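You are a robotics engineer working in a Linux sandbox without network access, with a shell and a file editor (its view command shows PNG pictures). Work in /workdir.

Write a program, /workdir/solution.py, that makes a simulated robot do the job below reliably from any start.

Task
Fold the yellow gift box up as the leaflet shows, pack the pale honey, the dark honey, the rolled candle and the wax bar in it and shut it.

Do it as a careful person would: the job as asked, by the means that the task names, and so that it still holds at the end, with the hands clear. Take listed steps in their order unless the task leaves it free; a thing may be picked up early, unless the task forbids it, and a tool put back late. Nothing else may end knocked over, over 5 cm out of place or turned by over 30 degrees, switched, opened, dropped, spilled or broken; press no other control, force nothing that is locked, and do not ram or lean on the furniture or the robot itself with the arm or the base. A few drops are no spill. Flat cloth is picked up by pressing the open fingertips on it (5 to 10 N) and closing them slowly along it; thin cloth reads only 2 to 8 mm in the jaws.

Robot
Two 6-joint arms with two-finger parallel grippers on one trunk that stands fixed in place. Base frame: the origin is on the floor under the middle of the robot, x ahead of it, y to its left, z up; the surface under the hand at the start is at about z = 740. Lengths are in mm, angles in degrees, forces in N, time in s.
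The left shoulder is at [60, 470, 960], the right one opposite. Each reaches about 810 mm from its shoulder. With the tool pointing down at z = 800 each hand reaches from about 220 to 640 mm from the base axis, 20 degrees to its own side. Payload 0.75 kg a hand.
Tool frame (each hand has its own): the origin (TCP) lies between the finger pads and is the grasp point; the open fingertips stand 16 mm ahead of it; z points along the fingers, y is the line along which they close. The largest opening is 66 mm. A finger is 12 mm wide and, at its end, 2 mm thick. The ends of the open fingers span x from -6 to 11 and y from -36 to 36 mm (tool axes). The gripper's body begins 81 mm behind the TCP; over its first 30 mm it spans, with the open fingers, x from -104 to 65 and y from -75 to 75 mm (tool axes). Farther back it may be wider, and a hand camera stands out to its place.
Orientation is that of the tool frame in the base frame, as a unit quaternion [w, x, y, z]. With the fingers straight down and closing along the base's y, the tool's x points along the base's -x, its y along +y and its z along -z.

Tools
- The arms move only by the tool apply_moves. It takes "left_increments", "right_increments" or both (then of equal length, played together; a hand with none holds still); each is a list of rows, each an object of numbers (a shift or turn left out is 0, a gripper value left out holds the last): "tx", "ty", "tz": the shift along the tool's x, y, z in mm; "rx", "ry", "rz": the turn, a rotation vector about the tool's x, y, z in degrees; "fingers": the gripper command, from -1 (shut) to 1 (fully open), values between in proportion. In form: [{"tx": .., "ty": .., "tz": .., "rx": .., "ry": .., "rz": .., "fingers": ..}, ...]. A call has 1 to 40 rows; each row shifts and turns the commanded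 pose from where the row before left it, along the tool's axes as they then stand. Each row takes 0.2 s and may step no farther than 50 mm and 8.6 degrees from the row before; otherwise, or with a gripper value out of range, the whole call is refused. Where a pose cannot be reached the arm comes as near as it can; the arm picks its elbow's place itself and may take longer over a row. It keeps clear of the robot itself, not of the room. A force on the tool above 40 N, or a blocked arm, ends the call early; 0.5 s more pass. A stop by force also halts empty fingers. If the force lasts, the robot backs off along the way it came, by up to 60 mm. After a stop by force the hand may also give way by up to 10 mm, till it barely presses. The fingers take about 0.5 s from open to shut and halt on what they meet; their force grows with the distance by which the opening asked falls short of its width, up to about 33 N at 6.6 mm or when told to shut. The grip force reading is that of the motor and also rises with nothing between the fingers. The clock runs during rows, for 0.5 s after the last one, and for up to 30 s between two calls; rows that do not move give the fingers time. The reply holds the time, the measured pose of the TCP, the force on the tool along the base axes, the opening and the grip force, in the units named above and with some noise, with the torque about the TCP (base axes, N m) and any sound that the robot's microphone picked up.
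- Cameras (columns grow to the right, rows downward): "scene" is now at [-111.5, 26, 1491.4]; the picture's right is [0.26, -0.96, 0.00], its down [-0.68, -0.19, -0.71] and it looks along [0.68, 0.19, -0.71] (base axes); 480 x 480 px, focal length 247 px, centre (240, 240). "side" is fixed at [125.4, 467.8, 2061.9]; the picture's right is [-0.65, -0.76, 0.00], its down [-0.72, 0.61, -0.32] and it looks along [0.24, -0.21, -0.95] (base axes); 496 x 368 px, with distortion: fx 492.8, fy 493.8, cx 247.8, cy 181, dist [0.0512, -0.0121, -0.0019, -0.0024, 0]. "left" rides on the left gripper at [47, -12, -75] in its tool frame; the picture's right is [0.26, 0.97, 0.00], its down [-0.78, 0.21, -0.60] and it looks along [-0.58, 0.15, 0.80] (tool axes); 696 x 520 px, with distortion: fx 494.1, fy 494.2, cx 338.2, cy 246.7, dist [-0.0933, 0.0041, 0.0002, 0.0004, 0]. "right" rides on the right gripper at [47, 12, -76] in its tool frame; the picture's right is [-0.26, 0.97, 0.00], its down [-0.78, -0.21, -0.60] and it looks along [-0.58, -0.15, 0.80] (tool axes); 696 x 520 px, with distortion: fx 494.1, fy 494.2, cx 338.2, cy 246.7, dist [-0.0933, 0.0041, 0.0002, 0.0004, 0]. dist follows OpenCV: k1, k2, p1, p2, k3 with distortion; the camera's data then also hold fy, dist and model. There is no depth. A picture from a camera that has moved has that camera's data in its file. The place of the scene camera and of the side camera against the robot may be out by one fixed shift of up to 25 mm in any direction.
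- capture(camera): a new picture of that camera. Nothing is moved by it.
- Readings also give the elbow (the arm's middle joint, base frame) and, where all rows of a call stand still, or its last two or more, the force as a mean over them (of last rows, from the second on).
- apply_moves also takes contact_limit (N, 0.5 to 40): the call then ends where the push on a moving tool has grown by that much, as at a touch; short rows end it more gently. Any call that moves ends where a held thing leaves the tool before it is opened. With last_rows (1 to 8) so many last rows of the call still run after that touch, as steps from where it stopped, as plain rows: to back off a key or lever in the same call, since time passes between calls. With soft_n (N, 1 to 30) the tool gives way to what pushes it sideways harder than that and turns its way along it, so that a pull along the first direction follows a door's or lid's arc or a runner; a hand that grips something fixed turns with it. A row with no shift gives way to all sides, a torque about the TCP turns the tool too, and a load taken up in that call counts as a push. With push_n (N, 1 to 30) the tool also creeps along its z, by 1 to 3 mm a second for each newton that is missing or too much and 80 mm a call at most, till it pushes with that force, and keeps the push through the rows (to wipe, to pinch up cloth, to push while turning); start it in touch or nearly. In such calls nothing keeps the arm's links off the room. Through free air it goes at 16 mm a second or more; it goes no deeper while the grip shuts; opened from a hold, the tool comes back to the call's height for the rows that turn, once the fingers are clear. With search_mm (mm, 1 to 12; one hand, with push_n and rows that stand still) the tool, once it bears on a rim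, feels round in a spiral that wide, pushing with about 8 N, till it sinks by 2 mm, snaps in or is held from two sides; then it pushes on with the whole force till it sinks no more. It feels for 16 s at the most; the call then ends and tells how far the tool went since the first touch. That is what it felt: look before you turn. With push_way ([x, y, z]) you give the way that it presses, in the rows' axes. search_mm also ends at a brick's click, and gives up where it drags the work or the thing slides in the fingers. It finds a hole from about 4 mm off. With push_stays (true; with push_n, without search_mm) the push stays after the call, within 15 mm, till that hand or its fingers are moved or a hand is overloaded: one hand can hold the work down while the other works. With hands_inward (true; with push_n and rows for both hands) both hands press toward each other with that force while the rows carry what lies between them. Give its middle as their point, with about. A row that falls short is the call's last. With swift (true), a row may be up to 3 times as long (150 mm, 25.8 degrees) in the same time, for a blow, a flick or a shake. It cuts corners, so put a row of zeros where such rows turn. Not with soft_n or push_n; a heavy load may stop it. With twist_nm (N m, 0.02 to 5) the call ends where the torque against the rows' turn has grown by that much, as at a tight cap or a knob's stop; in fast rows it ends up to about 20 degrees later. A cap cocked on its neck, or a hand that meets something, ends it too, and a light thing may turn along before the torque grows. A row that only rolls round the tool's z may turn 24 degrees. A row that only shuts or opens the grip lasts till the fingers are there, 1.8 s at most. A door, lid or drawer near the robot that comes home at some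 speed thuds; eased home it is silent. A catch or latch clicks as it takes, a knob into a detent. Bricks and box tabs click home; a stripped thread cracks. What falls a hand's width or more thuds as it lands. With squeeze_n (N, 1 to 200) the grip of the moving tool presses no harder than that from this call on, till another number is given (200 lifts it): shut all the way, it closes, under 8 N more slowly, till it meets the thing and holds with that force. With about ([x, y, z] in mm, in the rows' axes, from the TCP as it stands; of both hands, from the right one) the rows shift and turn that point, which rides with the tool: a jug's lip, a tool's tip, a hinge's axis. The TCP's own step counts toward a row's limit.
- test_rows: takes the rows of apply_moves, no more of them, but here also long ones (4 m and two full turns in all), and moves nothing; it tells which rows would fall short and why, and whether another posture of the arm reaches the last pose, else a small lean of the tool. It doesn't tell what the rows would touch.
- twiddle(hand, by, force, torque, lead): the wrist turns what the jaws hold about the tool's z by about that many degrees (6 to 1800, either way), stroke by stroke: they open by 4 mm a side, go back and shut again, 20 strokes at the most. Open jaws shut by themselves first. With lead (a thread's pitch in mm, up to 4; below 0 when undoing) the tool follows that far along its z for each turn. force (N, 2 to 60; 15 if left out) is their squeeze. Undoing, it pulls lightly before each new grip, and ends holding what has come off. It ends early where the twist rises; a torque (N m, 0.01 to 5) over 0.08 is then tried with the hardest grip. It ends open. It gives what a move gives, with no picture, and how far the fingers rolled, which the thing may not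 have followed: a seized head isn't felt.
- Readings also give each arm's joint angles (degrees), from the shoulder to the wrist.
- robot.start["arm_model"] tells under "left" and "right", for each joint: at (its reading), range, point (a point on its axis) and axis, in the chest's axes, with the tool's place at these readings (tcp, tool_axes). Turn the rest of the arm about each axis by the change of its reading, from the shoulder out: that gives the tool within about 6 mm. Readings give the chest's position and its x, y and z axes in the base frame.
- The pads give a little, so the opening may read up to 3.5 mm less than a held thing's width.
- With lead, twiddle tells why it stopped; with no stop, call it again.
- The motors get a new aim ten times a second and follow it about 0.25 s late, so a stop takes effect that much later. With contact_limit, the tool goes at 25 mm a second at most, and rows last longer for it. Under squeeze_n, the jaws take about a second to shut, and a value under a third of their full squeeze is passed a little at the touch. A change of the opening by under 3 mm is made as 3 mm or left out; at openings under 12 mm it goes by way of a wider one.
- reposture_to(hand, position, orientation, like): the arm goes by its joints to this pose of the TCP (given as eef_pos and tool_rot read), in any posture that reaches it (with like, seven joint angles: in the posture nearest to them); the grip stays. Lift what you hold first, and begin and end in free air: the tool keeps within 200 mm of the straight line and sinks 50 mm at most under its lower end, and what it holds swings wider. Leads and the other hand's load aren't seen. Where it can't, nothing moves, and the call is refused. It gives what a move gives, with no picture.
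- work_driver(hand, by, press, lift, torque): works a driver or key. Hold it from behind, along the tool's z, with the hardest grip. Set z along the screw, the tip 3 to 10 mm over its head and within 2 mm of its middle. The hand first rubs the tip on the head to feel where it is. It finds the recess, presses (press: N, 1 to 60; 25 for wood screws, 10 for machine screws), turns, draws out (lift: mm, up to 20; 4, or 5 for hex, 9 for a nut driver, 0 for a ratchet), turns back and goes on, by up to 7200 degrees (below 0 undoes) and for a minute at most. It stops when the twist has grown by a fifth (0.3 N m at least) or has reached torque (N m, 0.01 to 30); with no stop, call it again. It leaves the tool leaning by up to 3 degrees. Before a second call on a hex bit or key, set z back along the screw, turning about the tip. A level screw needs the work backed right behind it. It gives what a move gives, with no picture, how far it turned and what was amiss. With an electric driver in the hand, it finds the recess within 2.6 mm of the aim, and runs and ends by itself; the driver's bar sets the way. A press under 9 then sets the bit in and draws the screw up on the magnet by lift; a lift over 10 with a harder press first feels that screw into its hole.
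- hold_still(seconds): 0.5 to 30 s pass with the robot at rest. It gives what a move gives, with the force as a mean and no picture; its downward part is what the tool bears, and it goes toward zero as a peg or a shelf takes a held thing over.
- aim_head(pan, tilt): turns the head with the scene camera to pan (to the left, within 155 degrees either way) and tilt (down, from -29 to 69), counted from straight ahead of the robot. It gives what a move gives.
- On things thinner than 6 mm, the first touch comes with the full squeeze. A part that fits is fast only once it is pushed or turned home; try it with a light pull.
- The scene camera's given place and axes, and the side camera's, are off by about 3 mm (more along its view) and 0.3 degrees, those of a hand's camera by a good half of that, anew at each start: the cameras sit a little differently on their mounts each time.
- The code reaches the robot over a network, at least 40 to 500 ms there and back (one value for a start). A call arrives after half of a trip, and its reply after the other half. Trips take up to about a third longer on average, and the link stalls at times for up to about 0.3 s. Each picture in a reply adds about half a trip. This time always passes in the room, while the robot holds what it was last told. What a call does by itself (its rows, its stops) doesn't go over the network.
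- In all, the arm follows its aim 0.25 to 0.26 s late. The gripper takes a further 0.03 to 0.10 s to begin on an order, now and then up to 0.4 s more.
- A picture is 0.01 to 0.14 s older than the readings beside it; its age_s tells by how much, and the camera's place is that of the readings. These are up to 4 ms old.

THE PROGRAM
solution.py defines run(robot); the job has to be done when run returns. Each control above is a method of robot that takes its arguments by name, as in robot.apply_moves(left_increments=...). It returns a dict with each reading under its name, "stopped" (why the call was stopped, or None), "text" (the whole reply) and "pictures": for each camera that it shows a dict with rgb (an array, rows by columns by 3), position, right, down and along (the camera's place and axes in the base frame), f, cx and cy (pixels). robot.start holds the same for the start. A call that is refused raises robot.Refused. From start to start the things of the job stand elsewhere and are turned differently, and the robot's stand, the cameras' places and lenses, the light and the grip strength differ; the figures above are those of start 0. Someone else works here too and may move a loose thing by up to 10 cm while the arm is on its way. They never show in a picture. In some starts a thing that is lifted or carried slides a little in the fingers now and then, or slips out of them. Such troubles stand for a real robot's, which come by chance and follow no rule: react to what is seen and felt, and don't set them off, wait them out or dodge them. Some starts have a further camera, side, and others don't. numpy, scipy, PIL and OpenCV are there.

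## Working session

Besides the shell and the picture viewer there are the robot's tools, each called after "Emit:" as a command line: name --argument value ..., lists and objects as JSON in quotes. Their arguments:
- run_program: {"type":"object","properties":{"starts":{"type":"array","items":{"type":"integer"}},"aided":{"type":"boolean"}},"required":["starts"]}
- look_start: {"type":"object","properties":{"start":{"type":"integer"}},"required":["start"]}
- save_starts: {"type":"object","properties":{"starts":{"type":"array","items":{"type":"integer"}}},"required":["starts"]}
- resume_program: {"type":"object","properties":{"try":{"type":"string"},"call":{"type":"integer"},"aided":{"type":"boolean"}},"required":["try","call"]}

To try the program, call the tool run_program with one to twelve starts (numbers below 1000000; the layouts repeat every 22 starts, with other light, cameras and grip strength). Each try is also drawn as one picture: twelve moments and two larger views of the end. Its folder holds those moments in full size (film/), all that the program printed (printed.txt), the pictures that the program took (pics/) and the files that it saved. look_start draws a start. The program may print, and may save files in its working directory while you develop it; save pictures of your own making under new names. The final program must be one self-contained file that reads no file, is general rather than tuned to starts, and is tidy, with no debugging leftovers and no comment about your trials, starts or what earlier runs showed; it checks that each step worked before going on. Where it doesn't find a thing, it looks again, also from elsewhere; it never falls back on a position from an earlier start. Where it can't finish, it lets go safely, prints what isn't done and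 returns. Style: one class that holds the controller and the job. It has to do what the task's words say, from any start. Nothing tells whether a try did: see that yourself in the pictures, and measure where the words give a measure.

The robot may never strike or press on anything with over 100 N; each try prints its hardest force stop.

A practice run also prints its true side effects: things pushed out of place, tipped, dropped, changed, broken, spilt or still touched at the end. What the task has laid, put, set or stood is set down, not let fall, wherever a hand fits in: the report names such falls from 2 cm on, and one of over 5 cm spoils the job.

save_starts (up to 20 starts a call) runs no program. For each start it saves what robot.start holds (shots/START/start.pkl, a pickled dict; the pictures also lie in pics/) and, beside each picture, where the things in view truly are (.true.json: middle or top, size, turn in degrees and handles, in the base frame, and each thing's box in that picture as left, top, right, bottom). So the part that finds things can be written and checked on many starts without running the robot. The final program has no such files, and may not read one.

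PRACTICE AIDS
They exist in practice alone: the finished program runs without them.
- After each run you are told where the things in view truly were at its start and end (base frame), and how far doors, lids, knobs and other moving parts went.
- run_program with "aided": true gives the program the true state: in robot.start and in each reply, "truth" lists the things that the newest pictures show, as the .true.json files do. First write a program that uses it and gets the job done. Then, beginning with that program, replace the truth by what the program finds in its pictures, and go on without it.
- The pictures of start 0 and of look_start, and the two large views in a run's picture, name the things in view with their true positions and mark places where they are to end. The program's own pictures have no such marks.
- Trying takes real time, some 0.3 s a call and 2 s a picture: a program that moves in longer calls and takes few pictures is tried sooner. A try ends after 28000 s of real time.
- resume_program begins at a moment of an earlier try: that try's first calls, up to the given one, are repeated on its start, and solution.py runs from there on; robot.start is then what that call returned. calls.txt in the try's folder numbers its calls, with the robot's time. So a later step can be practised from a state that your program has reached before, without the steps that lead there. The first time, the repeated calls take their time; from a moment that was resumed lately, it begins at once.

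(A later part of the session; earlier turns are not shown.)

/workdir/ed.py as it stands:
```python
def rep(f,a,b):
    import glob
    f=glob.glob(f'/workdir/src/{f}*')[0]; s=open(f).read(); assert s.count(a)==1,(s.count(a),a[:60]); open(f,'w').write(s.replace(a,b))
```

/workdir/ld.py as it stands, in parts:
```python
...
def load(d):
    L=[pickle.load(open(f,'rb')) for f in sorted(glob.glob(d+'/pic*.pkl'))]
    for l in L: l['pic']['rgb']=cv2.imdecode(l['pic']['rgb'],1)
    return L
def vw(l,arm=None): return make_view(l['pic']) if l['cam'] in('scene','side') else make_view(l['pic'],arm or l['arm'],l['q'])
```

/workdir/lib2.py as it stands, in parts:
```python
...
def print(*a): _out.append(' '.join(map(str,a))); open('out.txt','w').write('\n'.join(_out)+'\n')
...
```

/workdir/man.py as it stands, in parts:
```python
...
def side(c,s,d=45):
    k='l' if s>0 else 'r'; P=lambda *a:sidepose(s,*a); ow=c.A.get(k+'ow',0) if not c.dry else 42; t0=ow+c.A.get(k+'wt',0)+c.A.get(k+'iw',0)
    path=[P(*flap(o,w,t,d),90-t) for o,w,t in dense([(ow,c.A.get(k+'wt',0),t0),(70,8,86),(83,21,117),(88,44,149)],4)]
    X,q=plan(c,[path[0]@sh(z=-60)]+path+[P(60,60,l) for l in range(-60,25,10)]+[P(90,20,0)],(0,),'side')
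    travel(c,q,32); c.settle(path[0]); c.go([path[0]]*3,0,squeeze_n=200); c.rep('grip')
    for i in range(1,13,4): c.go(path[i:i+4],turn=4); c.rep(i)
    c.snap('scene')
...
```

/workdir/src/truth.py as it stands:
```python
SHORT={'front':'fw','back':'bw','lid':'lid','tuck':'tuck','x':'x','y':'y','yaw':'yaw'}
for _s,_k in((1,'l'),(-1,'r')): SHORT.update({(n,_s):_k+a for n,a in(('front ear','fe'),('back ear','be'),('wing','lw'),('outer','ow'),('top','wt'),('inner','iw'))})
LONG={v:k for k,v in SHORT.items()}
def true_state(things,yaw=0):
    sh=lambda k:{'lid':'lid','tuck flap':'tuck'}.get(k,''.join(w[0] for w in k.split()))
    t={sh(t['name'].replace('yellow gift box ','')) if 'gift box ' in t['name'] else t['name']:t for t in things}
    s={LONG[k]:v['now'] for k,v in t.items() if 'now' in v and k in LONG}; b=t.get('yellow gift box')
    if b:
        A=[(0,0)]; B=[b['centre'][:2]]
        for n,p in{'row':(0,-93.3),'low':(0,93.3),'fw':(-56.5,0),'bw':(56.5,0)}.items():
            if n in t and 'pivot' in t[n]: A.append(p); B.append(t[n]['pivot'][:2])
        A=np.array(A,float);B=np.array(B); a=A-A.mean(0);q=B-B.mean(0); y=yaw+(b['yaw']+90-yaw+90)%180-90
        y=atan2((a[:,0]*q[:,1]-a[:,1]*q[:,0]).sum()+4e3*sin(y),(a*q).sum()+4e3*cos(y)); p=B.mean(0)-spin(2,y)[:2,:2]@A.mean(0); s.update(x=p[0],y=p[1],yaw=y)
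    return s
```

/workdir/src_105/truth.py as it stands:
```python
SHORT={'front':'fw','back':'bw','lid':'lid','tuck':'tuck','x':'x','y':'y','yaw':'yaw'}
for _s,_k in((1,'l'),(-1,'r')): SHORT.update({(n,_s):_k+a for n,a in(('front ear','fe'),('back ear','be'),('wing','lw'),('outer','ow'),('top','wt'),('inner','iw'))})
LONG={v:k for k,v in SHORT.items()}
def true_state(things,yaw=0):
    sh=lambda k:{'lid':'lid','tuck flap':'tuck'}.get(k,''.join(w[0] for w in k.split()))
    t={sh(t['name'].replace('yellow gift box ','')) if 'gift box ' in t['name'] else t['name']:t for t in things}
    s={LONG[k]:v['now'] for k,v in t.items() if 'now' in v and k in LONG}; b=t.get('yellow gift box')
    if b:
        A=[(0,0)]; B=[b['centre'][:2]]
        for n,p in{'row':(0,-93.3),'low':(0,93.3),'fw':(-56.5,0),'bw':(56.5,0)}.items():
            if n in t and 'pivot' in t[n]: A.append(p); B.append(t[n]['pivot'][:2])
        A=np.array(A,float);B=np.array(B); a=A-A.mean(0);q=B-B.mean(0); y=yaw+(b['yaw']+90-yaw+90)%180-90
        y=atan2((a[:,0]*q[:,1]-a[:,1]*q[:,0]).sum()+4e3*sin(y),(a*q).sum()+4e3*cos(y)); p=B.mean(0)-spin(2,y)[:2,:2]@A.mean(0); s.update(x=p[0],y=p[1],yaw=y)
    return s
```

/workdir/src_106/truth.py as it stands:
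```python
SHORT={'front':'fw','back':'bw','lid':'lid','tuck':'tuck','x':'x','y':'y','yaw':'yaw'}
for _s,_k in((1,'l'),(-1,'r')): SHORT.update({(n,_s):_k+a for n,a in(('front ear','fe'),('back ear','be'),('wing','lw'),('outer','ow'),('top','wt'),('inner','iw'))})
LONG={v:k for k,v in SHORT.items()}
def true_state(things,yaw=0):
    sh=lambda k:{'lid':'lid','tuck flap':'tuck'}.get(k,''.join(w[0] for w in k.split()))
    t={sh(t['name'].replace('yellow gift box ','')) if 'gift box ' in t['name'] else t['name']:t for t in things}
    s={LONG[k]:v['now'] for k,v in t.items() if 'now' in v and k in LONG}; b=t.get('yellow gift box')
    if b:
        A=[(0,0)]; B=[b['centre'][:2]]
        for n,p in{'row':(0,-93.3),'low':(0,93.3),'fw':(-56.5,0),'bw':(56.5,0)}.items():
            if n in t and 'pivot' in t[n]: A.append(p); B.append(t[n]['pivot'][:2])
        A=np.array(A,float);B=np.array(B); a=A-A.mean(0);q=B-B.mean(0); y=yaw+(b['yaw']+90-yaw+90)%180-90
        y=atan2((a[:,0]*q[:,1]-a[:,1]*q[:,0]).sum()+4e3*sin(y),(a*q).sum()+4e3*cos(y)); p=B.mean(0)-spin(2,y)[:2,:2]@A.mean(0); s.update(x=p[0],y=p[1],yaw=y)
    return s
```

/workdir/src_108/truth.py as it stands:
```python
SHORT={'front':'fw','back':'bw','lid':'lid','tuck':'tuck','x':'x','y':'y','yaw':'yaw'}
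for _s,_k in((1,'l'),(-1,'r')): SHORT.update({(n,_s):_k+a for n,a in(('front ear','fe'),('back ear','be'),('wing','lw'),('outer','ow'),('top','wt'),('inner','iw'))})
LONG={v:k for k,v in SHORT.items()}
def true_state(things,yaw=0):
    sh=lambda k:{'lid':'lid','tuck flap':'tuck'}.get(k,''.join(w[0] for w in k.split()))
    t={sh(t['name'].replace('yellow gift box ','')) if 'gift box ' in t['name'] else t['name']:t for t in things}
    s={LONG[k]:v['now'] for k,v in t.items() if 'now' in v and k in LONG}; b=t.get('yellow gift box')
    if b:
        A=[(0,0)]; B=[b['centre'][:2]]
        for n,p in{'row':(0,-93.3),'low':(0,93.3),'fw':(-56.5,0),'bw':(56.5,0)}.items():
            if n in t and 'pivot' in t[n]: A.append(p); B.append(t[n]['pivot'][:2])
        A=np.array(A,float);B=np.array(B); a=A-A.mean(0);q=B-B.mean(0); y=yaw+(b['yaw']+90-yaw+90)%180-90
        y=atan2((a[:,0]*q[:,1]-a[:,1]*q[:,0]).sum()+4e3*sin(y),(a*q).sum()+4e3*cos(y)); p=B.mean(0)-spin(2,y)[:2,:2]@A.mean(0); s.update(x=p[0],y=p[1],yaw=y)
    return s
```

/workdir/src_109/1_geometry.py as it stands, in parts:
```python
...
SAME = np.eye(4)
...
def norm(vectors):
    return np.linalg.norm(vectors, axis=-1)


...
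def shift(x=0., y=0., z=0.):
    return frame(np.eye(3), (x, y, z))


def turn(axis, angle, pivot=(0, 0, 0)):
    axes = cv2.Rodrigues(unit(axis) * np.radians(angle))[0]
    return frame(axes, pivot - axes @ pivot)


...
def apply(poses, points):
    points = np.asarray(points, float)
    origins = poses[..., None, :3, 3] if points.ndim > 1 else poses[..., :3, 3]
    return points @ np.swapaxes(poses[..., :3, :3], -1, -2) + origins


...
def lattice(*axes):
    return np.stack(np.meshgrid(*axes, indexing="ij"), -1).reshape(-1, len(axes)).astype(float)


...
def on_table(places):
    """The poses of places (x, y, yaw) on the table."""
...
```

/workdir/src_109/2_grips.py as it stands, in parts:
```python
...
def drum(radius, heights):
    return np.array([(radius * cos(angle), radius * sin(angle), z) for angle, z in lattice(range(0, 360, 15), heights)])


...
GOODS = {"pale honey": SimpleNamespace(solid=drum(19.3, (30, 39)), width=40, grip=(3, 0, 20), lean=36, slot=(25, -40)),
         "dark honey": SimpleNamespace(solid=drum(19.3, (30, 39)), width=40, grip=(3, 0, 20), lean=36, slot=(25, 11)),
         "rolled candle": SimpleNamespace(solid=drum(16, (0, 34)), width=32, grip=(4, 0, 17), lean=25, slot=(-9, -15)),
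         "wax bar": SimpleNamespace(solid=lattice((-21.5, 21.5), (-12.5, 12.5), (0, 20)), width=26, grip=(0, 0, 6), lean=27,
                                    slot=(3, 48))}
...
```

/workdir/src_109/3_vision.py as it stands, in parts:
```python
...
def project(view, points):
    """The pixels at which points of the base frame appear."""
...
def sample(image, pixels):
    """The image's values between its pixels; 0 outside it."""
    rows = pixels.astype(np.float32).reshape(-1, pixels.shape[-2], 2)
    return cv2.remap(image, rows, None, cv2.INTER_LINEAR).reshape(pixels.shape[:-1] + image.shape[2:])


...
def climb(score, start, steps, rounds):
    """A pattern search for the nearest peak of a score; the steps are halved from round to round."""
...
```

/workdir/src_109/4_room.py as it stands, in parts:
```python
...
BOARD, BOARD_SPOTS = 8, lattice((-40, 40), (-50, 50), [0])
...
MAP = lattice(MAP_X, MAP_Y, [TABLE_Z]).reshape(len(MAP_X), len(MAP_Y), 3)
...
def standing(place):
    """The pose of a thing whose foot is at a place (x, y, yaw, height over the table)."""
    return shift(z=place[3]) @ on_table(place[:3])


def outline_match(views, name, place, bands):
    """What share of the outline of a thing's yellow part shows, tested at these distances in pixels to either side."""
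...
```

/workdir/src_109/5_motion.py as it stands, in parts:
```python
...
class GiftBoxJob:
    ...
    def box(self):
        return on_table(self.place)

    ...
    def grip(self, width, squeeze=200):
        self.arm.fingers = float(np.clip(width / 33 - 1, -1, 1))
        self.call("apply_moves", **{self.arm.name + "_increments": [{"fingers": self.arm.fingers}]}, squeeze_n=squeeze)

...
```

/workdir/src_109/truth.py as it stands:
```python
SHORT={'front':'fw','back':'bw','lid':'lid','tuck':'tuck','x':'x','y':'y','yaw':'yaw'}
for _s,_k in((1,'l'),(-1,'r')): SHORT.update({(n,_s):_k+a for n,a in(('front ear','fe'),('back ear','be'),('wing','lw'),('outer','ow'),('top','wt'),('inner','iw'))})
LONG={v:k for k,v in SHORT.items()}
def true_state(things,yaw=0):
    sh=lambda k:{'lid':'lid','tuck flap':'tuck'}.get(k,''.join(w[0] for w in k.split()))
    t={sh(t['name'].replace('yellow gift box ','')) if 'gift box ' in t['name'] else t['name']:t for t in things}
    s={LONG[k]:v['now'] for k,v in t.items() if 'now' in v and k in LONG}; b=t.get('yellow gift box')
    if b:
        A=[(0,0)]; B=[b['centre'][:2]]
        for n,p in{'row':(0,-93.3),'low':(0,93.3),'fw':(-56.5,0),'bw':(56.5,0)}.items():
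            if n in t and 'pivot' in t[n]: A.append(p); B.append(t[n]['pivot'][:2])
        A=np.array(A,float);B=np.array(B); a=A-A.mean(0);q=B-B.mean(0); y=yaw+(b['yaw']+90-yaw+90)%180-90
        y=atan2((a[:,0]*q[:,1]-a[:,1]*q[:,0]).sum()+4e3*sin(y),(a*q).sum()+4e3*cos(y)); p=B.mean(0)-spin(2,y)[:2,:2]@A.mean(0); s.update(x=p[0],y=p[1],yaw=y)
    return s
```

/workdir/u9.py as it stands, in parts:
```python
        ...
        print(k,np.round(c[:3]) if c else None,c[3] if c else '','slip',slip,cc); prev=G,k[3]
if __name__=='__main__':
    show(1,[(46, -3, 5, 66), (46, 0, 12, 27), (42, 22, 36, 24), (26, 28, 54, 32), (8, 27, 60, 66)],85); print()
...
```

```bash
cd /workdir; cat src/3_vision.py
```

```text
# ---------------------------------------------------------------- seeing the box

# What the open fingers hide from the left hand's camera, as directions in that camera's frame.
FINGER_SHADOWS = [[(.5, .8), (.31, -.05), (.35, -.14), (1., .18), (1., .8)],
                  [(-.8, .8), (-.32, -.2), (-.32, -.31), (-1., -.3), (-1., .8)]]
WARM_GREY = np.float32([1.02, 1, .95])
JITTER_SPREAD = np.r_[[.7] * 3, [.15] * 3]
LOOSE = {"x": 50, "y": 50, "yaw": 20}


def project(view, points):
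    """The pixels at which points of the base frame appear."""
    x, y, z = np.moveaxis(apply(invert(view.camera), points), -1, 0)
    x, y = x / np.maximum(z, 1), y / np.maximum(z, 1)
    k1, k2, p1, p2, k3 = view.distortion
    r = np.minimum(x * x + y * y, 2)
    gain = 1 + k1 * r + k2 * r ** 2 + k3 * r ** 3
    bent = [x * gain + 2 * p1 * x * y + p2 * (r + 2 * x * x), y * gain + p1 * (r + 2 * y * y) + 2 * p2 * x * y]
    return np.clip(np.stack(bent, -1) * view.focal + view.centre, -3000, 3000)


def sample(image, pixels):
    """The image's values between its pixels; 0 outside it."""
    rows = pixels.astype(np.float32).reshape(-1, pixels.shape[-2], 2)
    return cv2.remap(image, rows, None, cv2.INTER_LINEAR).reshape(pixels.shape[:-1] + image.shape[2:])


def camera_pose(picture):
    axes = np.array([picture["right"], picture["down"], picture["along"]]).T
    return frame(Rotation.from_matrix(axes).as_matrix(), picture["position"])


def make_view(picture, arm=None, q=None):
    """A picture with its camera, how yellow it is, and where it shows card (1), none (-1) or only the robot (0).

    Its `gold` is its yellow tint together with the white gleams on the jars' lids.
    """
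    rgb = picture["rgb"].astype(np.float32)
    cast = np.median(np.vstack([rgb[(rgb.min(2) > .6 * rgb.max(2)) & (rgb.max(2) > 90)], np.ones((500, 3), np.float32)]), 0)
    rgb *= cast[1] / cast * WARM_GREY
    yellow = np.maximum(np.minimum(rgb[..., 0], 1.15 * rgb[..., 1]) - rgb[..., 2], 0)
    view = SimpleNamespace(
        rgb=rgb, yellow=cv2.GaussianBlur(yellow, (0, 0), .8), camera=camera_pose(picture), arm=arm, q=q,
        focal=np.array([picture["f"], picture.get("fy", picture["f"])]), centre=np.array([picture["cx"], picture["cy"]]),
        distortion=np.array(picture.get("dist", [0] * 5), float), jitter=np.zeros(6))
    hidden = np.zeros(yellow.shape, np.uint8)
    if arm is None:
        hidden[rgb.max(2) < 85] = 1
    else:
        for shadow in FINGER_SHADOWS:
            points = 100 * np.c_[np.array(shadow) * (-arm.sign, 1), np.ones(len(shadow))]
            cv2.fillPoly(hidden, [project(view, apply(view.camera, points)).astype(np.int32)], 1)
        mount_camera(view)
        deck = lattice(range(0, 186, 5), range(-100, 700, 5), [TABLE_Z + 93])
        for spot, depth in zip(project(view, deck).astype(int).tolist(), apply(invert(view.camera), deck)[:, 2]):
            cv2.circle(hidden, spot, int(2000 / max(depth, 50)), 1, -1)
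        hidden = cv2.dilate(hidden, np.ones((25, 25), np.uint8))
    hidden[:4] = hidden[-4:] = hidden[:, :4] = hidden[:, -4:] = 1
    view.open = 1 - hidden.astype(np.float32)
    view.tint = yellow / (rgb.max(2) + 30)
    _, patches, sizes, _ = cv2.connectedComponentsWithStats((picture["rgb"][..., :2].min(2) > 244).astype(np.uint8))
    view.gold = np.maximum(view.tint, np.float32(.55) * (sizes[patches, 4] < (.16 * picture["f"]) ** 2) * (arm is not None))
    view.card = np.clip((view.tint - .37) / .1, -1, 1) * view.open
    return view


def mount_camera(view):
    errors = view.arm.errors
    mount = view.arm.mount @ nudge(errors[9:12] + view.jitter[:3], errors[12:] + view.jitter[3:])
    view.camera = tip_at(view.arm, view.q) @ invert(TIP) @ mount


def silhouette(view, poses, scale=1):
    corners = [apply(pose, panel.corners) for pose, panel in zip(poses, PANELS.values())]
    pixels = ((project(view, np.vstack(corners)) + .5) / scale - .5) * 8
    mask = np.zeros(np.array(view.card.shape) // scale, np.uint8)
    for outline in np.split(pixels.astype(np.int32), np.cumsum([len(c) for c in corners])[:-1]):
        cv2.fillConvexPoly(mask, outline, 1, shift=3)
    return mask


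def climb(score, start, steps, rounds):
    """A pattern search for the nearest peak of a score; the steps are halved from round to round."""
    best, top = np.array(start, float), score(start)
    moves = np.vstack([np.diag(steps), -np.diag(steps)]).astype(float)
    for _ in range(rounds):
        improved = True
        while improved:
            improved = False
            for move in moves:
                value = score(best + move)
                if value > top:
                    best, top, improved = best + move, value, True
        moves /= 2
    return best, top


def overlay(views, state):
    """The box moved on the table to where it best covers the yellow in the views."""
    shape = panel_poses(dict(state, x=0, y=0, yaw=0))
    small = [cv2.resize(view.card, None, fx=.25, fy=.25, interpolation=cv2.INTER_AREA) for view in views]

    def score(place):
        poses = on_table(place) @ shift(z=-TABLE_Z) @ shape
        return sum((card * silhouette(view, poses, 4)).sum() for view, card in zip(views, small))

    place, _ = climb(score, [state[key] for key in STATE[:3]], (8, 8, 4), 4)
    return {**state, **dict(zip(STATE, place))}


def expected_edges(view, state):
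    """The points at which the yellow should end in the view, each with the way in which it ends."""
    poses = panel_poses(state)
    eye = view.camera[:3, 3]
    axes, origins = poses[EDGE_PANEL, :3, :3], poses[EDGE_PANEL, :3, 3]
    middle = np.einsum("nij,nj->ni", axes[..., :2], EDGES[:, 1:3]) + axes[..., 2] * CARD / 2 + origins
    outward = np.einsum("nij,nj->ni", axes[..., :2], EDGES[:, 3:5])
    facing = axes[..., 2] * np.sign(((eye - middle) * axes[..., 2]).sum(1))[:, None]
    near, far = middle + facing * CARD / 2, middle - facing * CARD / 2
    pixel, far_pixel, along, out = project(view, np.array([near, far, near + np.cross(facing, outward), near + outward]))
    normal = unit((along - pixel) @ [[0, -1], [1, 0]])
    normal *= np.sign(((out - pixel) * normal).sum(1))[:, None]
    band = ((far_pixel - pixel) * normal).sum(1)
    cover = silhouette(view, poses)
    backed = sample(cover, pixel + normal * (np.maximum(band, 0) + 3.5)[:, None]) > 0
    seen = sample(view.open, pixel) > .9
    for number, (pose, panel) in enumerate(zip(poses, PANELS.values())):
        start, stop = (apply(shift(z=-CARD / 2) @ invert(pose), points) for points in (eye, near))
        behind = np.flatnonzero(seen & (stop[:, 2] * start[2] < 0) & (EDGE_PANEL != number))
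        crossing = start + (stop[behind] - start) * (start[2] / (start[2] - stop[behind, 2]))[:, None]
        seen[behind] = (crossing[:, :2] @ panel.outward.T > panel.reach + 2).any(1) | (norm(crossing - stop[behind]) < 3)
    kind = EDGES[:, 5]
    front = seen & (~backed | (kind == 2) | (kind == 1) & (band > 1))
    rear = seen & backed & (kind == 1) & (band > 1.5)
    return SimpleNamespace(
        panel=np.r_[EDGE_PANEL[front], EDGE_PANEL[rear]], point=np.r_[near[front], far[rear]], poses=poses, cover=cover,
        pixel=np.r_[pixel[front], far_pixel[rear]], normal=np.r_[normal[front], -normal[rear]],
        weight=np.where(np.r_[kind[front], kind[rear]] > 0, 1, .3))


def edge_strength(view, edges, offsets):
    """How sharply (0 to 1) the yellow ends at these distances from each expected edge."""
    spots = edges.pixel[:, None] + edges.normal[:, None] * offsets[:, None]
    along = edges.normal[:, None] @ [[0, -1], [1, 0]]
    inside, outside = (sum(sample(view.yellow, spots + edges.normal[:, None] * step + along * slide)
                           for slide in (-2.5, 0, 2.5)) / 3 for step in (-1.2, 1.2))
    return np.maximum(inside - outside, 0) / 130 * (sample(view.open, spots) > .9)


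def match_score(view, state):
    """Grows with each expected edge and face that shows, and falls with each that doesn't."""
    edges = expected_edges(view, state)
    if not len(edges.panel):
        return 0
    strength = edge_strength(view, edges, np.arange(-2, 2.1)).max(1)
    return (edges.weight * (np.minimum(strength / .3, 1) - .45)).sum() + (view.card * edges.cover).sum() / 150


def match_edges(view, state, radius):
    """Notes in the view where each expected edge is really seen, within a radius in pixels."""
    view.edges = edges = expected_edges(view, state)
    edges.local = np.einsum("nji,nj->ni", edges.poses[edges.panel, :3, :3], edges.point - edges.poses[edges.panel, :3, 3])
    edges.found = np.zeros(len(edges.panel), bool)
    if len(edges.panel):
        offsets = np.arange(-radius, radius + .1, .5)
        strength = edge_strength(view, edges, offsets)
        best = (np.sqrt(strength) * (1 - .4 * (offsets / max(radius, 8)) ** 2)).argmax(1)
        edges.found = (strength[np.arange(len(best)), best] > .12) & (abs(offsets[best]) < radius)
        edges.pixel = edges.pixel + edges.normal * offsets[best, None]


def twist(axis, pivot=None):
    """The motion of a degree about an axis through a pivot or, without one, of a millimetre along it."""
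    return np.r_[0, 0, 0, axis] if pivot is None else np.radians(np.r_[axis, np.cross(pivot, axis)])


def adjust(views, state, guess, spread, tolerance, jitter=1., calibrate=False):
    """One robust Gauss-Newton step on the matched edges.

    It moves the box's state, held to a guess by its spread, each view's own jitter and, when calibrating, the
    errors of the arm that took the views.
    """
    arm, poses, count = views[0].arm, panel_poses(state), len(STATE)
    creases = [twist(pose[:3, :3] @ panel.axis, apply(pose, panel.pivot)) for pose, panel in zip(poses, PANELS.values())]
    scale = np.r_[[spread.get(key, 0) for key in STATE], ERROR_SPREAD * calibrate, np.tile(JITTER_SPREAD * jitter, len(views))]
    away = np.concatenate([[state[key] - guess[key] for key in STATE], arm.errors] + [view.jitter for view in views])
    matrix, pull = np.eye(len(scale)), -away * (scale > 0) / np.maximum(scale, 1e-9)
    for number, view in enumerate(views):
        edges, camera = view.edges, view.camera
        points = np.einsum("nij,nj->ni", poses[edges.panel, :3, :3], edges.local) + poses[edges.panel, :3, 3]
        misses = ((project(view, points + np.array([0 * X, X, Y, Z])[:, None]) - edges.pixel) * edges.normal).sum(2)
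        edges.miss, slope = misses[0], (misses[1:] - misses[0]).T
        _, pivots, axes = chain(arm, view.q + arm.errors[:6])
        mount = [twist(axis) for axis in camera[:3, :3].T] + [twist(axis, camera[:3, 3]) for axis in camera[:3, :3].T]
        body = [twist(axis, pivot) for axis, pivot in zip(axes, pivots)] + [twist(X), twist(Y), twist(Z)]
        lever = np.c_[np.cross(points, slope), slope]
        rows = np.zeros((len(points), len(scale)))
        rows[:, :count] = lever @ np.array([twist(X), twist(Y)] + creases).T * MOVED_BY[edges.panel]
        rows[:, count:count + 15] = -lever @ np.array(body + mount).T
        rows[:, count + 15 + 6 * number:count + 21 + 6 * number] = rows[:, count + 9:count + 15]
        rows *= scale
        weight = edges.found * edges.weight / (1 + (edges.miss / tolerance) ** 2) ** 2 / (2 * tolerance ** 2)
        matrix += rows.T @ (rows * weight[:, None])
        pull -= rows.T @ (weight * edges.miss)
    step = np.linalg.solve(matrix, pull) * scale
    arm.errors = arm.errors + step[count:count + 15]
    for view, change in zip(views, step[count + 15:].reshape(-1, 6)):
        view.jitter = view.jitter + change
        mount_camera(view)
    return {key: state[key] + change for key, change in zip(STATE, step)}


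def refine(views, state, guess, spread, radii, jitter=1.):
    for radius in radii:
        for view in views:
            match_edges(view, state, radius)
        for _ in range(2):
            state = adjust(views, state, guess, spread, radius / 2, jitter)
    return state


def fit_box(views, before, changes, locked):
    """The box's state in the views, after an attempt to bring some creases to the angles given in `changes`.

    It also gives the least lead in score that the angles found for those creases have over much different ones.
    """
    def score(option):
        return sum(match_score(view, option) for view in views)

    bent = [crease for crease in CREASES if crease in changes or before[crease] > 15 and crease not in locked]
    spread = {**dict.fromkeys(CREASES, 1.5), **dict.fromkeys(bent, 5), **dict.fromkeys(changes, 15), **LOOSE}
    options = []
    for part in (1, .5, 0) if changes else [0]:
        guess = {**before, **{crease: before[crease] + part * (angle - before[crease]) for crease, angle in changes.items()}}
        rough = overlay(views, guess)
        starts = [guess] + [dict(rough, x=rough["x"] + x, y=rough["y"] + y) for x, y in lattice((-18, -9, 0, 9), (-8, 0, 8))]
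        options += [refine(views, start, guess, spread, (14, 8, 5), jitter=0) for start in starts]
    state, lead = max(options, key=score), np.inf
    for crease in bent:
        aim = changes.get(crease, before[crease])
        angles = np.r_[state[crease], np.arange(max(min(before[crease], aim) - 20, -4), max(before[crease], aim) + 20, 2.)]
        doubts = np.minimum(abs(angles - aim) / 5, 2) if crease in changes else abs(angles - aim)
        scores = np.array([score({**state, crease: angle}) for angle in angles]) - doubts
        state[crease] = angles[scores.argmax()]
        if crease in changes:
            lead = min(lead, scores.max() - scores[abs(angles - state[crease]) > 18].max())
    return refine(views, state, {**before, **{crease: state[crease] for crease in bent}}, spread, (6, 4, 3)), lead


def support(views):
    """How many of the expected edge points were seen in their place, and what share that is."""
    good = np.concatenate([view.edges.found & (abs(view.edges.miss) < 2) for view in views])
    return good.sum(), good.sum() / max(len(good), 1)
```

```bash
cd /workdir; grep -l "FAIL pack.*held thing\|FAIL pack.*slipped" runs/*/out.txt; for f in $(grep -l "FAIL pack.*held thing\|FAIL pack.*slipped" runs/*/out.txt); do echo $f; grep -B4 "FAIL pack.*held thing\|FAIL pack.*slipped" $f | sed 's/  */ /g' | cut -c1-150; tail -1 $f; done; grep -l "step23" runs/*/out.txt | wc -l; cat runs/109_start16/printed.txt | tail; tail -3 runs/109_start16/calls.txt; sed -n 434,440p runs/109_start16/calls.txt | cut -c1-200
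```

```text
runs/109_start16/out.txt
runs/109_start16/out.txt
435 settle [-213 -255 20] e [ 0.8 -0.6 0.5] F [ 2 -8 -6] w 66.0 box[-3 3 1]0/0 
436 grip [-213 -255 20] e [ 1. 1.8 -0.1] F [ 1 -4 0] w 38.2 box[-3 3 1]0/0 
437 take [-213 -255 65] e [-0.1 -0.7 -0.8] F [ 1 -1 -6] w 38.2 box[-3 3 1]0/0 
438 STOP stopped in row 4 (left hand): the held thing left the tool; the commanded pose is now the measured o [-199 -240 82] e [0. 0. 0.] F [ 1 -3 0] 
FAIL pack ('dark honey',) stopped in row 4 (left hand): the held thing left the tool; the commanded pose is now the 
HALT not seen: dark honey
15
470 1022.5 s capture
471 1027.3 s apply_moves
472 1027.4 s capture
434 939.0 s apply_moves
435 939.8 s apply_moves
436 942.0 s apply_moves
437 943.1 s apply_moves
438 945.3 s apply_moves
439 947.7 s apply_moves
440 949.6 s reposture_to
```

```bash
cd /workdir; sed -n 1,205p src/1_geometry.py
```

```text
"""Folds the yellow gift box, packs the honey, the candle and the wax in it and shuts it.

Lengths are in mm, angles in degrees and forces in N. A pose is a 4 x 4 matrix, and a hand's pose is that of
the point between its fingertips. The box frame lies on the table under the middle of the box's base, with x
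toward the lid and y to the left; `side` is 1 on the box's left and -1 on its right, `end` is 1 at its back
and -1 at its front.
"""
import re
from contextlib import contextmanager, suppress
from types import SimpleNamespace

import cv2
import numpy as np
from scipy.optimize import linear_sum_assignment
from scipy.spatial import ConvexHull
from scipy.spatial.transform import Rotation

# ---------------------------------------------------------------- rigid motions

X, Y, Z = np.eye(3)
SAME = np.eye(4)


def sin(angle):
    return np.sin(np.radians(angle))


def cos(angle):
    return np.cos(np.radians(angle))


def atan2(y, x):
    return np.degrees(np.arctan2(y, x))


def acos(value):
    return np.degrees(np.arccos(np.clip(value, -1, 1)))


def wrap(angle):
    return (angle + 180) % 360 - 180


def norm(vectors):
    return np.linalg.norm(vectors, axis=-1)


def unit(vectors):
    return np.asarray(vectors, float) / np.maximum(norm(vectors), 1e-9)[..., None]


def frame(axes, origin):
    pose = np.eye(4)
    pose[:3, :3], pose[:3, 3] = axes, origin
    return pose


def shift(x=0., y=0., z=0.):
    return frame(np.eye(3), (x, y, z))


def turn(axis, angle, pivot=(0, 0, 0)):
    axes = cv2.Rodrigues(unit(axis) * np.radians(angle))[0]
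    return frame(axes, pivot - axes @ pivot)


def spin(index, angles):
    """Rotation matrices about one coordinate axis, for any array of angles."""
    axes = np.zeros(np.shape(angles) + (3, 3))
    i, j = (index + 1) % 3, (index + 2) % 3
    axes[..., index, index] = 1
    axes[..., i, i] = axes[..., j, j] = cos(angles)
    axes[..., j, i] = sin(angles)
    axes[..., i, j] = -axes[..., j, i]
    return axes


def invert(pose):
    return frame(pose[:3, :3].T, -pose[:3, :3].T @ pose[:3, 3])


def apply(poses, points):
    points = np.asarray(points, float)
    origins = poses[..., None, :3, 3] if points.ndim > 1 else poses[..., :3, 3]
    return points @ np.swapaxes(poses[..., :3, :3], -1, -2) + origins


def difference(start, goal):
    """The shift and the rotation vector that lead from one pose to another, in the axes of the first."""
    step = invert(start) @ goal
    return step[:3, 3], Rotation.from_matrix(step[:3, :3]).as_rotvec(degrees=True)


def nudge(offset, rotation):
    return shift(*offset) @ turn(rotation, norm(rotation))


def blend(start, goal, part):
    offset, rotation = difference(start, goal)
    return start @ nudge(offset * part, rotation * part)


def hand_pose(tip, along=-Z, jaws=Y):
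    """The fingers point `along` and close along `jaws`."""
    z = unit(along)
    x = unit(np.cross(jaws, z))
    return frame(np.c_[x, np.cross(z, x), z], tip)


def between(keys, count):
    """Rows of numbers that run through the key rows, with `count` steps from each to the next."""
    keys = np.array(keys, float)
    return np.vstack([keys[:1]] + [np.linspace(a, b, count + 1)[1:] for a, b in zip(keys, keys[1:])])


def lattice(*axes):
    return np.stack(np.meshgrid(*axes, indexing="ij"), -1).reshape(-1, len(axes)).astype(float)


TABLE_Z = 740.
FLIP = turn(Z, 180)


def on_table(places):
    """The poses of places (x, y, yaw) on the table."""
    places = np.asarray(places, float)
    poses = np.zeros(places.shape[:-1] + (4, 4))
    poses[..., :3, :3] = spin(2, places[..., 2])
    poses[..., :2, 3] = places[..., :2]
    poses[..., 2:, 3] = TABLE_Z, 1
    return poses


# ---------------------------------------------------------------- the arms

MOVING_JOINTS = [0, 1, 3, 4, 5, 6]
UPPER_ARM, FOREARM, HAND = np.array([59.55, 0, 300]), 300., 199.8
TIP = shift(4, 0, 16)
RESTING = np.array([0., 0, 90, 0, 90, 0])
# The joints' give: degrees of sag for each N m of weight, degrees lost to friction (at rest and for each N m),
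# and N m for each degree under a push.
SAG = np.array([0, .166, .134, .6, .4, 0])
FRICTION = np.array([.21, .63, .46, .2, .29, .31])
LOAD_FRICTION = np.array([0, .083, 0, .107, .18, 0])
STIFFNESS = np.array([2.5, 4.2, 7, .8, 2.5, .5])
# How far the readings may be off: six joint zeros, the shoulder's place, the camera's place and its turn.
ERROR_SPREAD = np.r_[[3.] * 6, 8, 8, 3, [2.] * 3, [.2] * 3]
# Corners of the fingers, their rail, the motor mount, the camera and the wrist.
HAND_CORNERS = np.vstack([lattice((-6, 6), (-36, 36), (0,)), lattice((-9, 9), (-44, 44), (-28,)),
                          lattice((-29, 21), (-75, 75), (-97, -127)), lattice((-108,), (-28, 28), (-97, -135)),
                          lattice((61,), (-35, 0, 35), (-78, -125)), lattice((-39, 31), (-40, 40), (-240,))])


def chain(arm, q):
    """The TCP's pose at these joint angles, a point on each joint's axis, and the axes."""
    waist = spin(2, arm.sign * q[0])
    upper = waist @ spin(1, q[1])
    fore = upper @ spin(1, q[2])
    rolled = fore @ spin(2, arm.sign * q[3])
    tool = rolled @ spin(1, q[4]) @ spin(2, arm.sign * q[5])
    elbow = arm.shoulder + upper @ UPPER_ARM
    wrist = elbow + fore[:, 2] * FOREARM
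    points = [arm.shoulder, arm.shoulder, elbow, elbow + fore[:, 2] * 200, wrist, wrist + tool[:, 2] * 105]
    axes = [arm.sign * Z, waist[:, 1], waist[:, 1], arm.sign * fore[:, 2], rolled[:, 1], arm.sign * tool[:, 2]]
    return frame(tool, wrist + tool[:, 2] * HAND), np.array(points), np.array(axes)


def joints_for(arm, tcp, bend):
    """Joint angles for any array of TCP poses, with the wrist bent forward (1) or back (-1)."""
    wrist = tcp[..., :3, 3] - tcp[..., :3, 2] * HAND - arm.shoulder
    span, upper, offset = norm(wrist), norm(UPPER_ARM), atan2(UPPER_ARM[0], UPPER_ARM[2])
    waist = atan2(wrist[..., 1], wrist[..., 0])
    shoulder = (atan2(norm(wrist[..., :2]), wrist[..., 2]) - offset
                - acos((upper ** 2 + span ** 2 - FOREARM ** 2) / (2 * upper * span)))
    elbow = 180 + offset - acos((upper ** 2 + FOREARM ** 2 - span ** 2) / (2 * upper * FOREARM))
    rest = spin(1, -shoulder - elbow) @ spin(2, -waist) @ tcp[..., :3, :3]
    roll, pitch = atan2(bend * rest[..., 1, 2], bend * rest[..., 0, 2]), bend * acos(rest[..., 2, 2])
    rest = spin(1, -pitch) @ spin(2, -roll) @ rest
    twist = atan2(rest[..., 1, 0], rest[..., 0, 0])
    return np.stack([arm.sign * waist, shoulder, elbow, arm.sign * roll, pitch, arm.sign * twist], -1)


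def nearest_joints(arm, tcp, like):
    options = [like + wrap(joints_for(arm, tcp, bend) - like) for bend in (1, -1)]
    return min(options, key=lambda q: np.abs(q - like).sum())


def tip_at(arm, q):
    """Where the fingertips truly are when the motors read q."""
    return shift(*arm.errors[6:9]) @ chain(arm, q + arm.errors[:6])[0] @ TIP


def posture_for(arm, pose, like):
    """What the motors have to read for the fingertips to be at the pose."""
    tcp = shift(*-arm.errors[6:9]) @ pose @ invert(TIP)
    return nearest_joints(arm, tcp, like + arm.errors[:6]) - arm.errors[:6]


def leeway(arm, paths, bend):
    """How many degrees the joints keep from their ends and from stretched postures along each path."""
    q = joints_for(arm, shift(*-arm.errors[6:9]) @ paths @ invert(TIP), bend)
    q = np.unwrap(q, period=360, axis=-2) - arm.errors[:6]
    spare = np.concatenate([q - arm.limits[:, 0], arm.limits[:, 1] - q, abs(q[..., 4:5]) - 4, q[..., 2:3] - 20], -1)
    return spare.min((-1, -2)), q[..., 0, :]
```

```bash
cd /workdir; cat > u1.py <<'E'
from ld import *
import pickle
def one(r,n):
    l=pickle.load(open(f'data/{r}/pic{n:04d}.pkl','rb')); l['pic']['rgb']=cv2.imdecode(l['pic']['rgb'],1); return l
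if __name__=='__main__':
  ims=[]
  for r,ns in (('109_start7',(406,408)),('109_start16',(446,448))):
    for n in ns:
        l=one(r,n); v=vw(l); c=project(v,np.array([l['things']['dark honey']['centre']]))[0].astype(int)
        im=np.pad(l['pic']['rgb'][...,::-1],((100,100),(100,100),(0,0)))[c[1]:c[1]+200,c[0]:c[0]+200]
        g=np.pad(v.gold,100)[c[1]:c[1]+200,c[0]:c[0]+200]
        ims.append(cv2.resize(np.vstack([im,np.repeat((g*255).clip(0,255).astype(np.uint8)[...,None],3,2)]),None,fx=1.5,fy=1.5))
        print(l['things']['dark honey'])
  cv2.imwrite('v/a.png',np.hstack(ims))
E
ls data/109_start16 | tail -22 | tr '\n' ' '; python3 u1.py
```

```text
pic0406.pkl pic0409.pkl pic0411.pkl pic0413.pkl pic0428.pkl pic0430.pkl pic0432.pkl pic0444.pkl pic0446.pkl pic0448.pkl pic0450.pkl pic0452.pkl pic0454.pkl pic0456.pkl pic0460.pkl pic0462.pkl pic0464.pkl pic0466.pkl pic0468.pkl pic0470.pkl pic0472.pkl states.pkl {'name': 'dark honey', 'centre': [491.0, -31.0, 760.0], 'size': [40.0, 40.0, 39.0], 'yaw': -46.0, 'tilt': 90, 'foot_top_z': [732.0, 788.0]}
{'name': 'dark honey', 'centre': [491.0, -31.0, 760.0], 'size': [40.0, 40.0, 39.0], 'yaw': -46.0, 'tilt': 90, 'foot_top_z': [732.0, 788.0]}
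{'name': 'dark honey', 'centre': [277.0, 4.0, 760.0], 'size': [40.0, 40.0, 39.0], 'yaw': -90.0, 'tilt': 90, 'foot_top_z': [732.0, 788.0]}
{'name': 'dark honey', 'centre': [277.0, 4.0, 760.0], 'size': [40.0, 40.0, 39.0], 'yaw': -90.0, 'tilt': 90, 'foot_top_z': [732.0, 788.0]}
```

View /workdir/v/a.png

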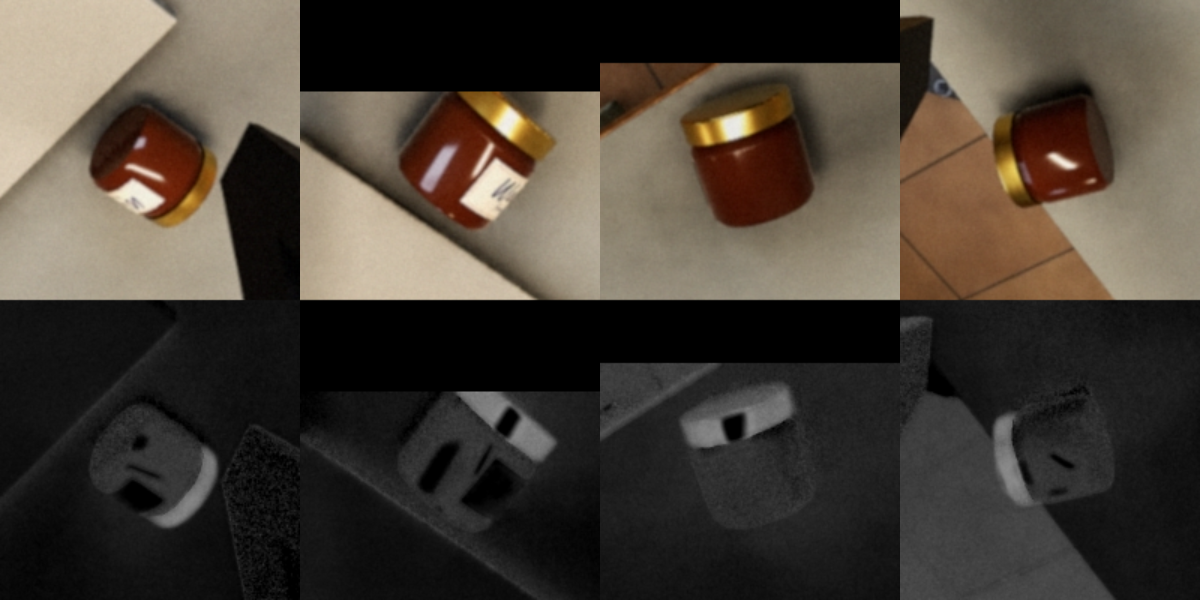

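```bash
cd /workdir; cat > e1.py <<'E'
from ed import rep
rep(2,'''# Each thing's yellow part, its width, where it is gripped, how far the hand leans, and its place in the box.
''','''# Each thing's yellow part, its width, where it is gripped, how far the hand leans, and its place in the box.
''')
rep(3,'''    view.tint = yellow / (rgb.max(2) + 30)
''','''    view.tint, view.colour = yellow / (rgb.max(2) + 30), (rgb[..., 0] - rgb[..., 2]) / (rgb.max(2) + 30)
''')
rep(4,'''    """The pose of a thing whose foot is at a place (x, y, yaw, height over the table)."""
    return shift(z=place[3]) @ on_table(place[:3])
''','''    """The pose of a thing at a place: x, y, yaw, the height of what it rests on, and whether it lies on its side."""
    tipped = shift(z=GOODS[name].width / 2) @ turn(Y, 90) @ shift(z=-GOODS[name].grip[2])
    return shift(z=place[3]) @ on_table(place[:3]) @ (tipped if place[4] else SAME)
''')
rep(4,'def standing(place):','def resting(name, place):')
rep(4,'''    """What share of the outline of a thing's yellow part shows, tested at these distances in pixels to either side."""
    total = shown = 0
    for view in views:
        hull = cv2.convexHull(project(view, apply(standing(place), GOODS[name].solid)).astype(np.float32))[:, 0]
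''','''    """What share of a thing's outline shows, tested at these distances in pixels to either side.

    It is the outline of the yellow part of a standing thing, and that of the whole of a lying one.
    """
    solid = GOODS[name].solid
    solid = apply(resting(name, place), np.vstack([solid, solid * (1, 1, 0)]) if place[4] else solid)
    total = shown = 0
    for view in views:
        image = view.colour if place[4] else view.gold
        hull = cv2.convexHull(project(view, solid).astype(np.float32))[:, 0]
''')
rep(4,'sample(view.gold, points + way','sample(image, points + way')
rep(4,'''def match_good(views, name, spot):
    """The place near a spot at which a thing matches best, on the board or on the table, and how well."""
    matches = []
    for yaw, height in lattice((0, 60, 120) if name == "wax bar" else [0], (0, BOARD)):
        place = np.r_[spot[:2], yaw, height]
        for bands, step in ((3, 7, 12), 6), ((1.5, 3), 1):
            place, score = climb(lambda at: outline_match(views, name, at, bands), place, step * np.array([1, 1, 2, 0]), 3)
        matches.append((place, score))
    place, _ = max(matches, key=lambda match: match[1])
    clear = [view for view in views if sample(view.open, project(view, apply(standing(place), GOODS[name].solid))).mean() > .8]
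    scores = [climb(lambda at: outline_match([view], name, at, (1.5, 3)) - .02 * norm(at - place), place, (1, 1, 0, 0), 2)[1]
''','''def lid_shows(views, name, place):
    """How yellow the upper side of a lying thing is at its top end."""
    points = apply(resting(name, place), drum(GOODS[name].width / 2, [GOODS[name].solid[:, 2].max() - 4]))
    return np.mean([sample(view.tint, project(view, points[points[:, 2] > points[:, 2].mean() + 8])) for view in views])


def match_good(views, name, spot, lying):
    """The place near a spot at which a thing matches best, on the board or on the table, and how well."""
    matches = []
    for yaw, height in lattice(range(0, 360, 45) if lying else (0, 60, 120) if name == "wax bar" else [0], (0, BOARD)):
        place = np.r_[spot[:2], yaw, height, lying]
        for bands, step in ((3, 7, 12), 6), ((1.5, 3), 1):
            place, score = climb(lambda at: outline_match(views, name, at, bands), place, (step, step, 2 * step, 0, 0), 3)
        matches.append((place, score + (lying and lid_shows(views, name, place))))
    place, _ = max(matches, key=lambda match: match[1])
    solid = apply(resting(name, place), GOODS[name].solid)
    clear = [view for view in views if sample(view.open, project(view, solid)).mean() > .8]
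    scores = [climb(lambda at: outline_match([view], name, at, (1.5, 3)) - .02 * norm(at - place), place, (1, 1, 0, 0, 0), 2)[1]
''')
rep(3,'''    moves = np.vstack([np.diag(steps), -np.diag(steps)]).astype(float)
''','''    moves = np.array([way * move for way in (1., -1.) for move in np.diag(steps) if move.any()])
''')
rep(4,'lattice((-4, 0, 4), (-4, 0, 4), [0], (-2, 2))','lattice((-4, 0, 4), (-4, 0, 4), [0], (-2, 2), [0])')
rep(4,'apply(standing(place), drum(18','apply(resting("pale honey", place), drum(18')
rep(4,'''def find_goods(views, names, middle):
    """The places of those of the named things that the views show round a point."""
    spots = np.max([yellow_spots(view) for view in views], 0)
    peaks = MAP[(spots > .1) & (spots == cv2.dilate(spots, np.ones((11, 11)))) & (norm(MAP[..., :2] - middle[:2]) < 220)]
    matches = [[match_good(views, name, peak) for peak in peaks] for name in names]
''','''def peaks_near(spots, least, middle):
    return MAP[(spots > least) & (spots == cv2.dilate(spots, np.ones((11, 11)))) & (norm(MAP[..., :2] - middle[:2]) < 220)]


def find_lying(views, name, middle, others):
    """The place at which the views show a round thing on its side, apart from the other things; or None."""
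    colours = [sample(view.colour * view.open, project(view, MAP + 25 * Z)).clip(0, 1) for view in views]
    peaks = peaks_near(np.mean([free_spots(colour) for colour in colours], 0), .15, middle)
    matches = [match_good(views, name, peak, True) for peak in peaks if all(norm(peak[:2] - at[:2]) > 30 for at in others)]
    return max([(None, .65)] + matches, key=lambda match: match[1])[0]


def find_goods(views, names, middle):
    """The places of those of the named things that the views show standing round a point."""
    peaks = peaks_near(np.max([yellow_spots(view) for view in views], 0), .1, middle)
    matches = [[match_good(views, name, peak, False) for peak in peaks] for name in names]
''')
rep(4,'''def yellow_spots(view):
    """A map of how much each place looks like a small yellow thing that stands free."""
    tint = sample(view.gold, project(view, MAP + 35 * Z))
    return cv2.blur(tint, (5, 5)) - cv2.medianBlur((255 * tint).astype(np.uint8), 17) / np.float32(255) * 1.5
''','''def free_spots(tint):
    """How much each place of a map looks like a small tinted thing that stands free."""
    return cv2.blur(tint, (5, 5)) - cv2.medianBlur((255 * tint).astype(np.uint8), 17) / np.float32(255) * 1.5


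def yellow_spots(view):
    return free_spots(sample(view.gold, project(view, MAP + 35 * Z)))
''')
E
python3 e1.py; cat > u2.py <<'E'
from u1 import *
import ld
for r,ns in (('109_start7',(406,410,414,422,426,430)),('109_start16',(446,450,454,462,466,470))):
    for n in ns:
        ls=[one(r,n),one(r,n+2)]; vs=[vw(l) for l in ls]; g=ls[0]['room'].goods; t=time.time()
        colours = [sample(view.colour * view.open, project(view, MAP + 25 * Z)).clip(0, 1) for view in vs]
        sp=np.mean([free_spots(colour) for colour in colours], 0)
        pk=peaks_near(sp,.1,g['dark honey'])
        print(r,n,ls[0]['things']['dark honey']['centre'])
        for p in pk:
            m=match_good(vs,'dark honey',p,True); print('   ',p[:2],'%.2f'%sp[int(p[0]/5),int((p[1]+700)/5)],m[0],'%.2f %.2f'%(m[1],lid_shows(vs,'dark honey',m[0])))
E
python3 u2.py
```

```text
109_start7 406 [491.0, -31.0, 760.0]
    [ 455. -195.] 0.29 [ 458.8 -222.    90.5    0.     1. ] 0.49 0.42
    [495. -20.] 0.43 [498.8 -32.  224.    0.    1. ] 0.68 0.17
    [ 515. -155.] 0.52 [ 520.  -152.   139.5    0.     1. ] 0.45 0.42
109_start7 410 [491.0, -31.0, 760.0]
    [ 450. -195.] 0.51 [ 461.2 -204.5  201.     8.     1. ] 0.54 0.45
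    [495. -20.] 0.42 [499.5 -31.2  45.5   0.    1. ] 0.71 0.37
    [ 515. -150.] 0.50 [ 518.  -146.5  223.     0.     1. ] 0.55 0.54
109_start7 414 [491.0, -31.0, 760.0]
    [ 455. -200.] 0.51 [ 458.5 -214.5   71.     0.     1. ] 0.50 0.45
    [500. -20.] 0.40 [499.5 -31.   46.    0.    1. ] 0.76 0.39
    [ 515. -155.] 0.52 [ 514.  -146.5  137.     0.     1. ] 0.50 0.41
109_start7 422 [491.0, -31.0, 760.0]
    [ 455. -195.] 0.29 [ 456.  -221.    95.5    0.     1. ] 0.47 0.41
    [495. -25.] 0.42 [499.5 -31.5  43.5   0.    1. ] 0.75 0.37
    [ 515. -155.] 0.51 [ 519.5 -151.5  138.     0.     1. ] 0.44 0.43
109_start7 426 [491.0, -31.0, 760.0]
    [ 450. -195.] 0.51 [ 460.8 -205.   198.5    8.     1. ] 0.54 0.46
    [495. -20.] 0.43 [499.2 -31.8  45.5   0.    1. ] 0.72 0.37
    [ 515. -155.] 0.50 [ 517.5 -147.   222.     0.     1. ] 0.54 0.54
109_start7 430 [491.0, -31.0, 760.0]
    [ 455. -200.] 0.51 [ 458.  -216.    78.5    0.     1. ] 0.50 0.47
    [500. -20.] 0.40 [499.8 -31.   45.    0.    1. ] 0.77 0.38
    [ 515. -150.] 0.51 [ 518.2 -151.   138.     0.     1. ] 0.49 0.41
109_start16 446 [277.0, 4.0, 760.0]
    [190. 125.] 0.15 [186.8 135.  314.    8.    1. ] 0.00 0.09
    [ 245. -120.] 0.11 [ 274.  -146.8  103.     0.     1. ] 0.28 0.18
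    [285.   5.] 0.38 [277.8   3.  179.5   0.    1. ] 0.75 0.41
    [455. -25.] 0.51 [460.2 -31.   -7.    0.    1. ] 0.40 0.43
    [ 465. -110.] 0.28 [ 454.8 -106.    61.5    0.     1. ] 0.54 0.16
109_start16 450 [277.0, 4.0, 760.0]
    [180. -55.] 0.12 [174.  -39.2  18.5   8.    1. ] 0.00 0.26
    [205.  35.] 0.28 [218.5  31.2  15.5   0.    1. ] 0.31 0.26
    [285.   5.] 0.42 [277.8   3.  179.5   0.    1. ] 0.85 0.38
    [410. 215.] 0.22 [427.5 224.2 191.5   0.    1. ] 0.43 0.28
    [455. -20.] 0.49 [466. -23. 220.   8.   1.] 0.50 0.45
    [ 460. -105.] 0.57 [ 454.2 -102.8  179.     0.     1. ] 0.62 0.42
109_start16 454 [277.0, 4.0, 760.0]
    [220.  60.] 0.18 [218.   42.8 219.    0.    1. ] 0.41 0.23
    [285.   5.] 0.43 [277.8   2.8 178.5   0.    1. ] 0.81 0.42
    [ 455. -105.] 0.56 [ 456.2 -103.5  174.5    0.     1. ] 0.59 0.43
    [460. -25.] 0.48 [466.8 -25.8 265.    0.    1. ] 0.52 0.39
109_start16 462 [277.0, 4.0, 760.0]
    [185. 120.] 0.15 [177.  127.2   7.    0.    1. ] 0.00 0.08
    [ 245. -105.] 0.11 [249.2 -80.  204.5   0.    1. ] 0.14 0.27
    [285.   5.] 0.39 [278.    3.  180.5   0.    1. ] 0.73 0.40
    [420. 215.] 0.31 [414.5 217.  286.    8.    1. ] 0.45 0.24
    [455. -25.] 0.51 [457.2 -32.8  59.    8.    1. ] 0.40 0.49
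    [ 465. -110.] 0.29 [ 454.  -106.    61.5    0.     1. ] 0.54 0.16
109_start16 466 [277.0, 4.0, 760.0]
    [180. -60.] 0.12 [179. -57.  -6.   8.   1.] 0.02 0.27
    [205.  30.] 0.25 [218.5  31.2  17.5   0.    1. ] 0.30 0.26
    [285.   5.] 0.43 [277.2   2.8 179.    0.    1. ] 0.85 0.37
    [410. 215.] 0.22 [423.8 222.8 191.    8.    1. ] 0.44 0.29
    [ 455. -105.] 0.56 [ 453.8 -103.8  177.5    0.     1. ] 0.63 0.41
    [455. -20.] 0.49 [468.8 -27.  227.5   0.    1. ] 0.50 0.46
109_start16 470 [277.0, 4.0, 760.0]
    [220.  60.] 0.18 [217.5  43.  216.5   0.    1. ] 0.42 0.22
    [285.   5.] 0.43 [277.5   2.5 179.    0.    1. ] 0.82 0.42
    [ 450. -105.] 0.56 [ 455.8 -103.5  175.5    0.     1. ] 0.59 0.42
    [460. -25.] 0.47 [466.5 -26.  264.    0.    1. ] 0.51 0.38
```

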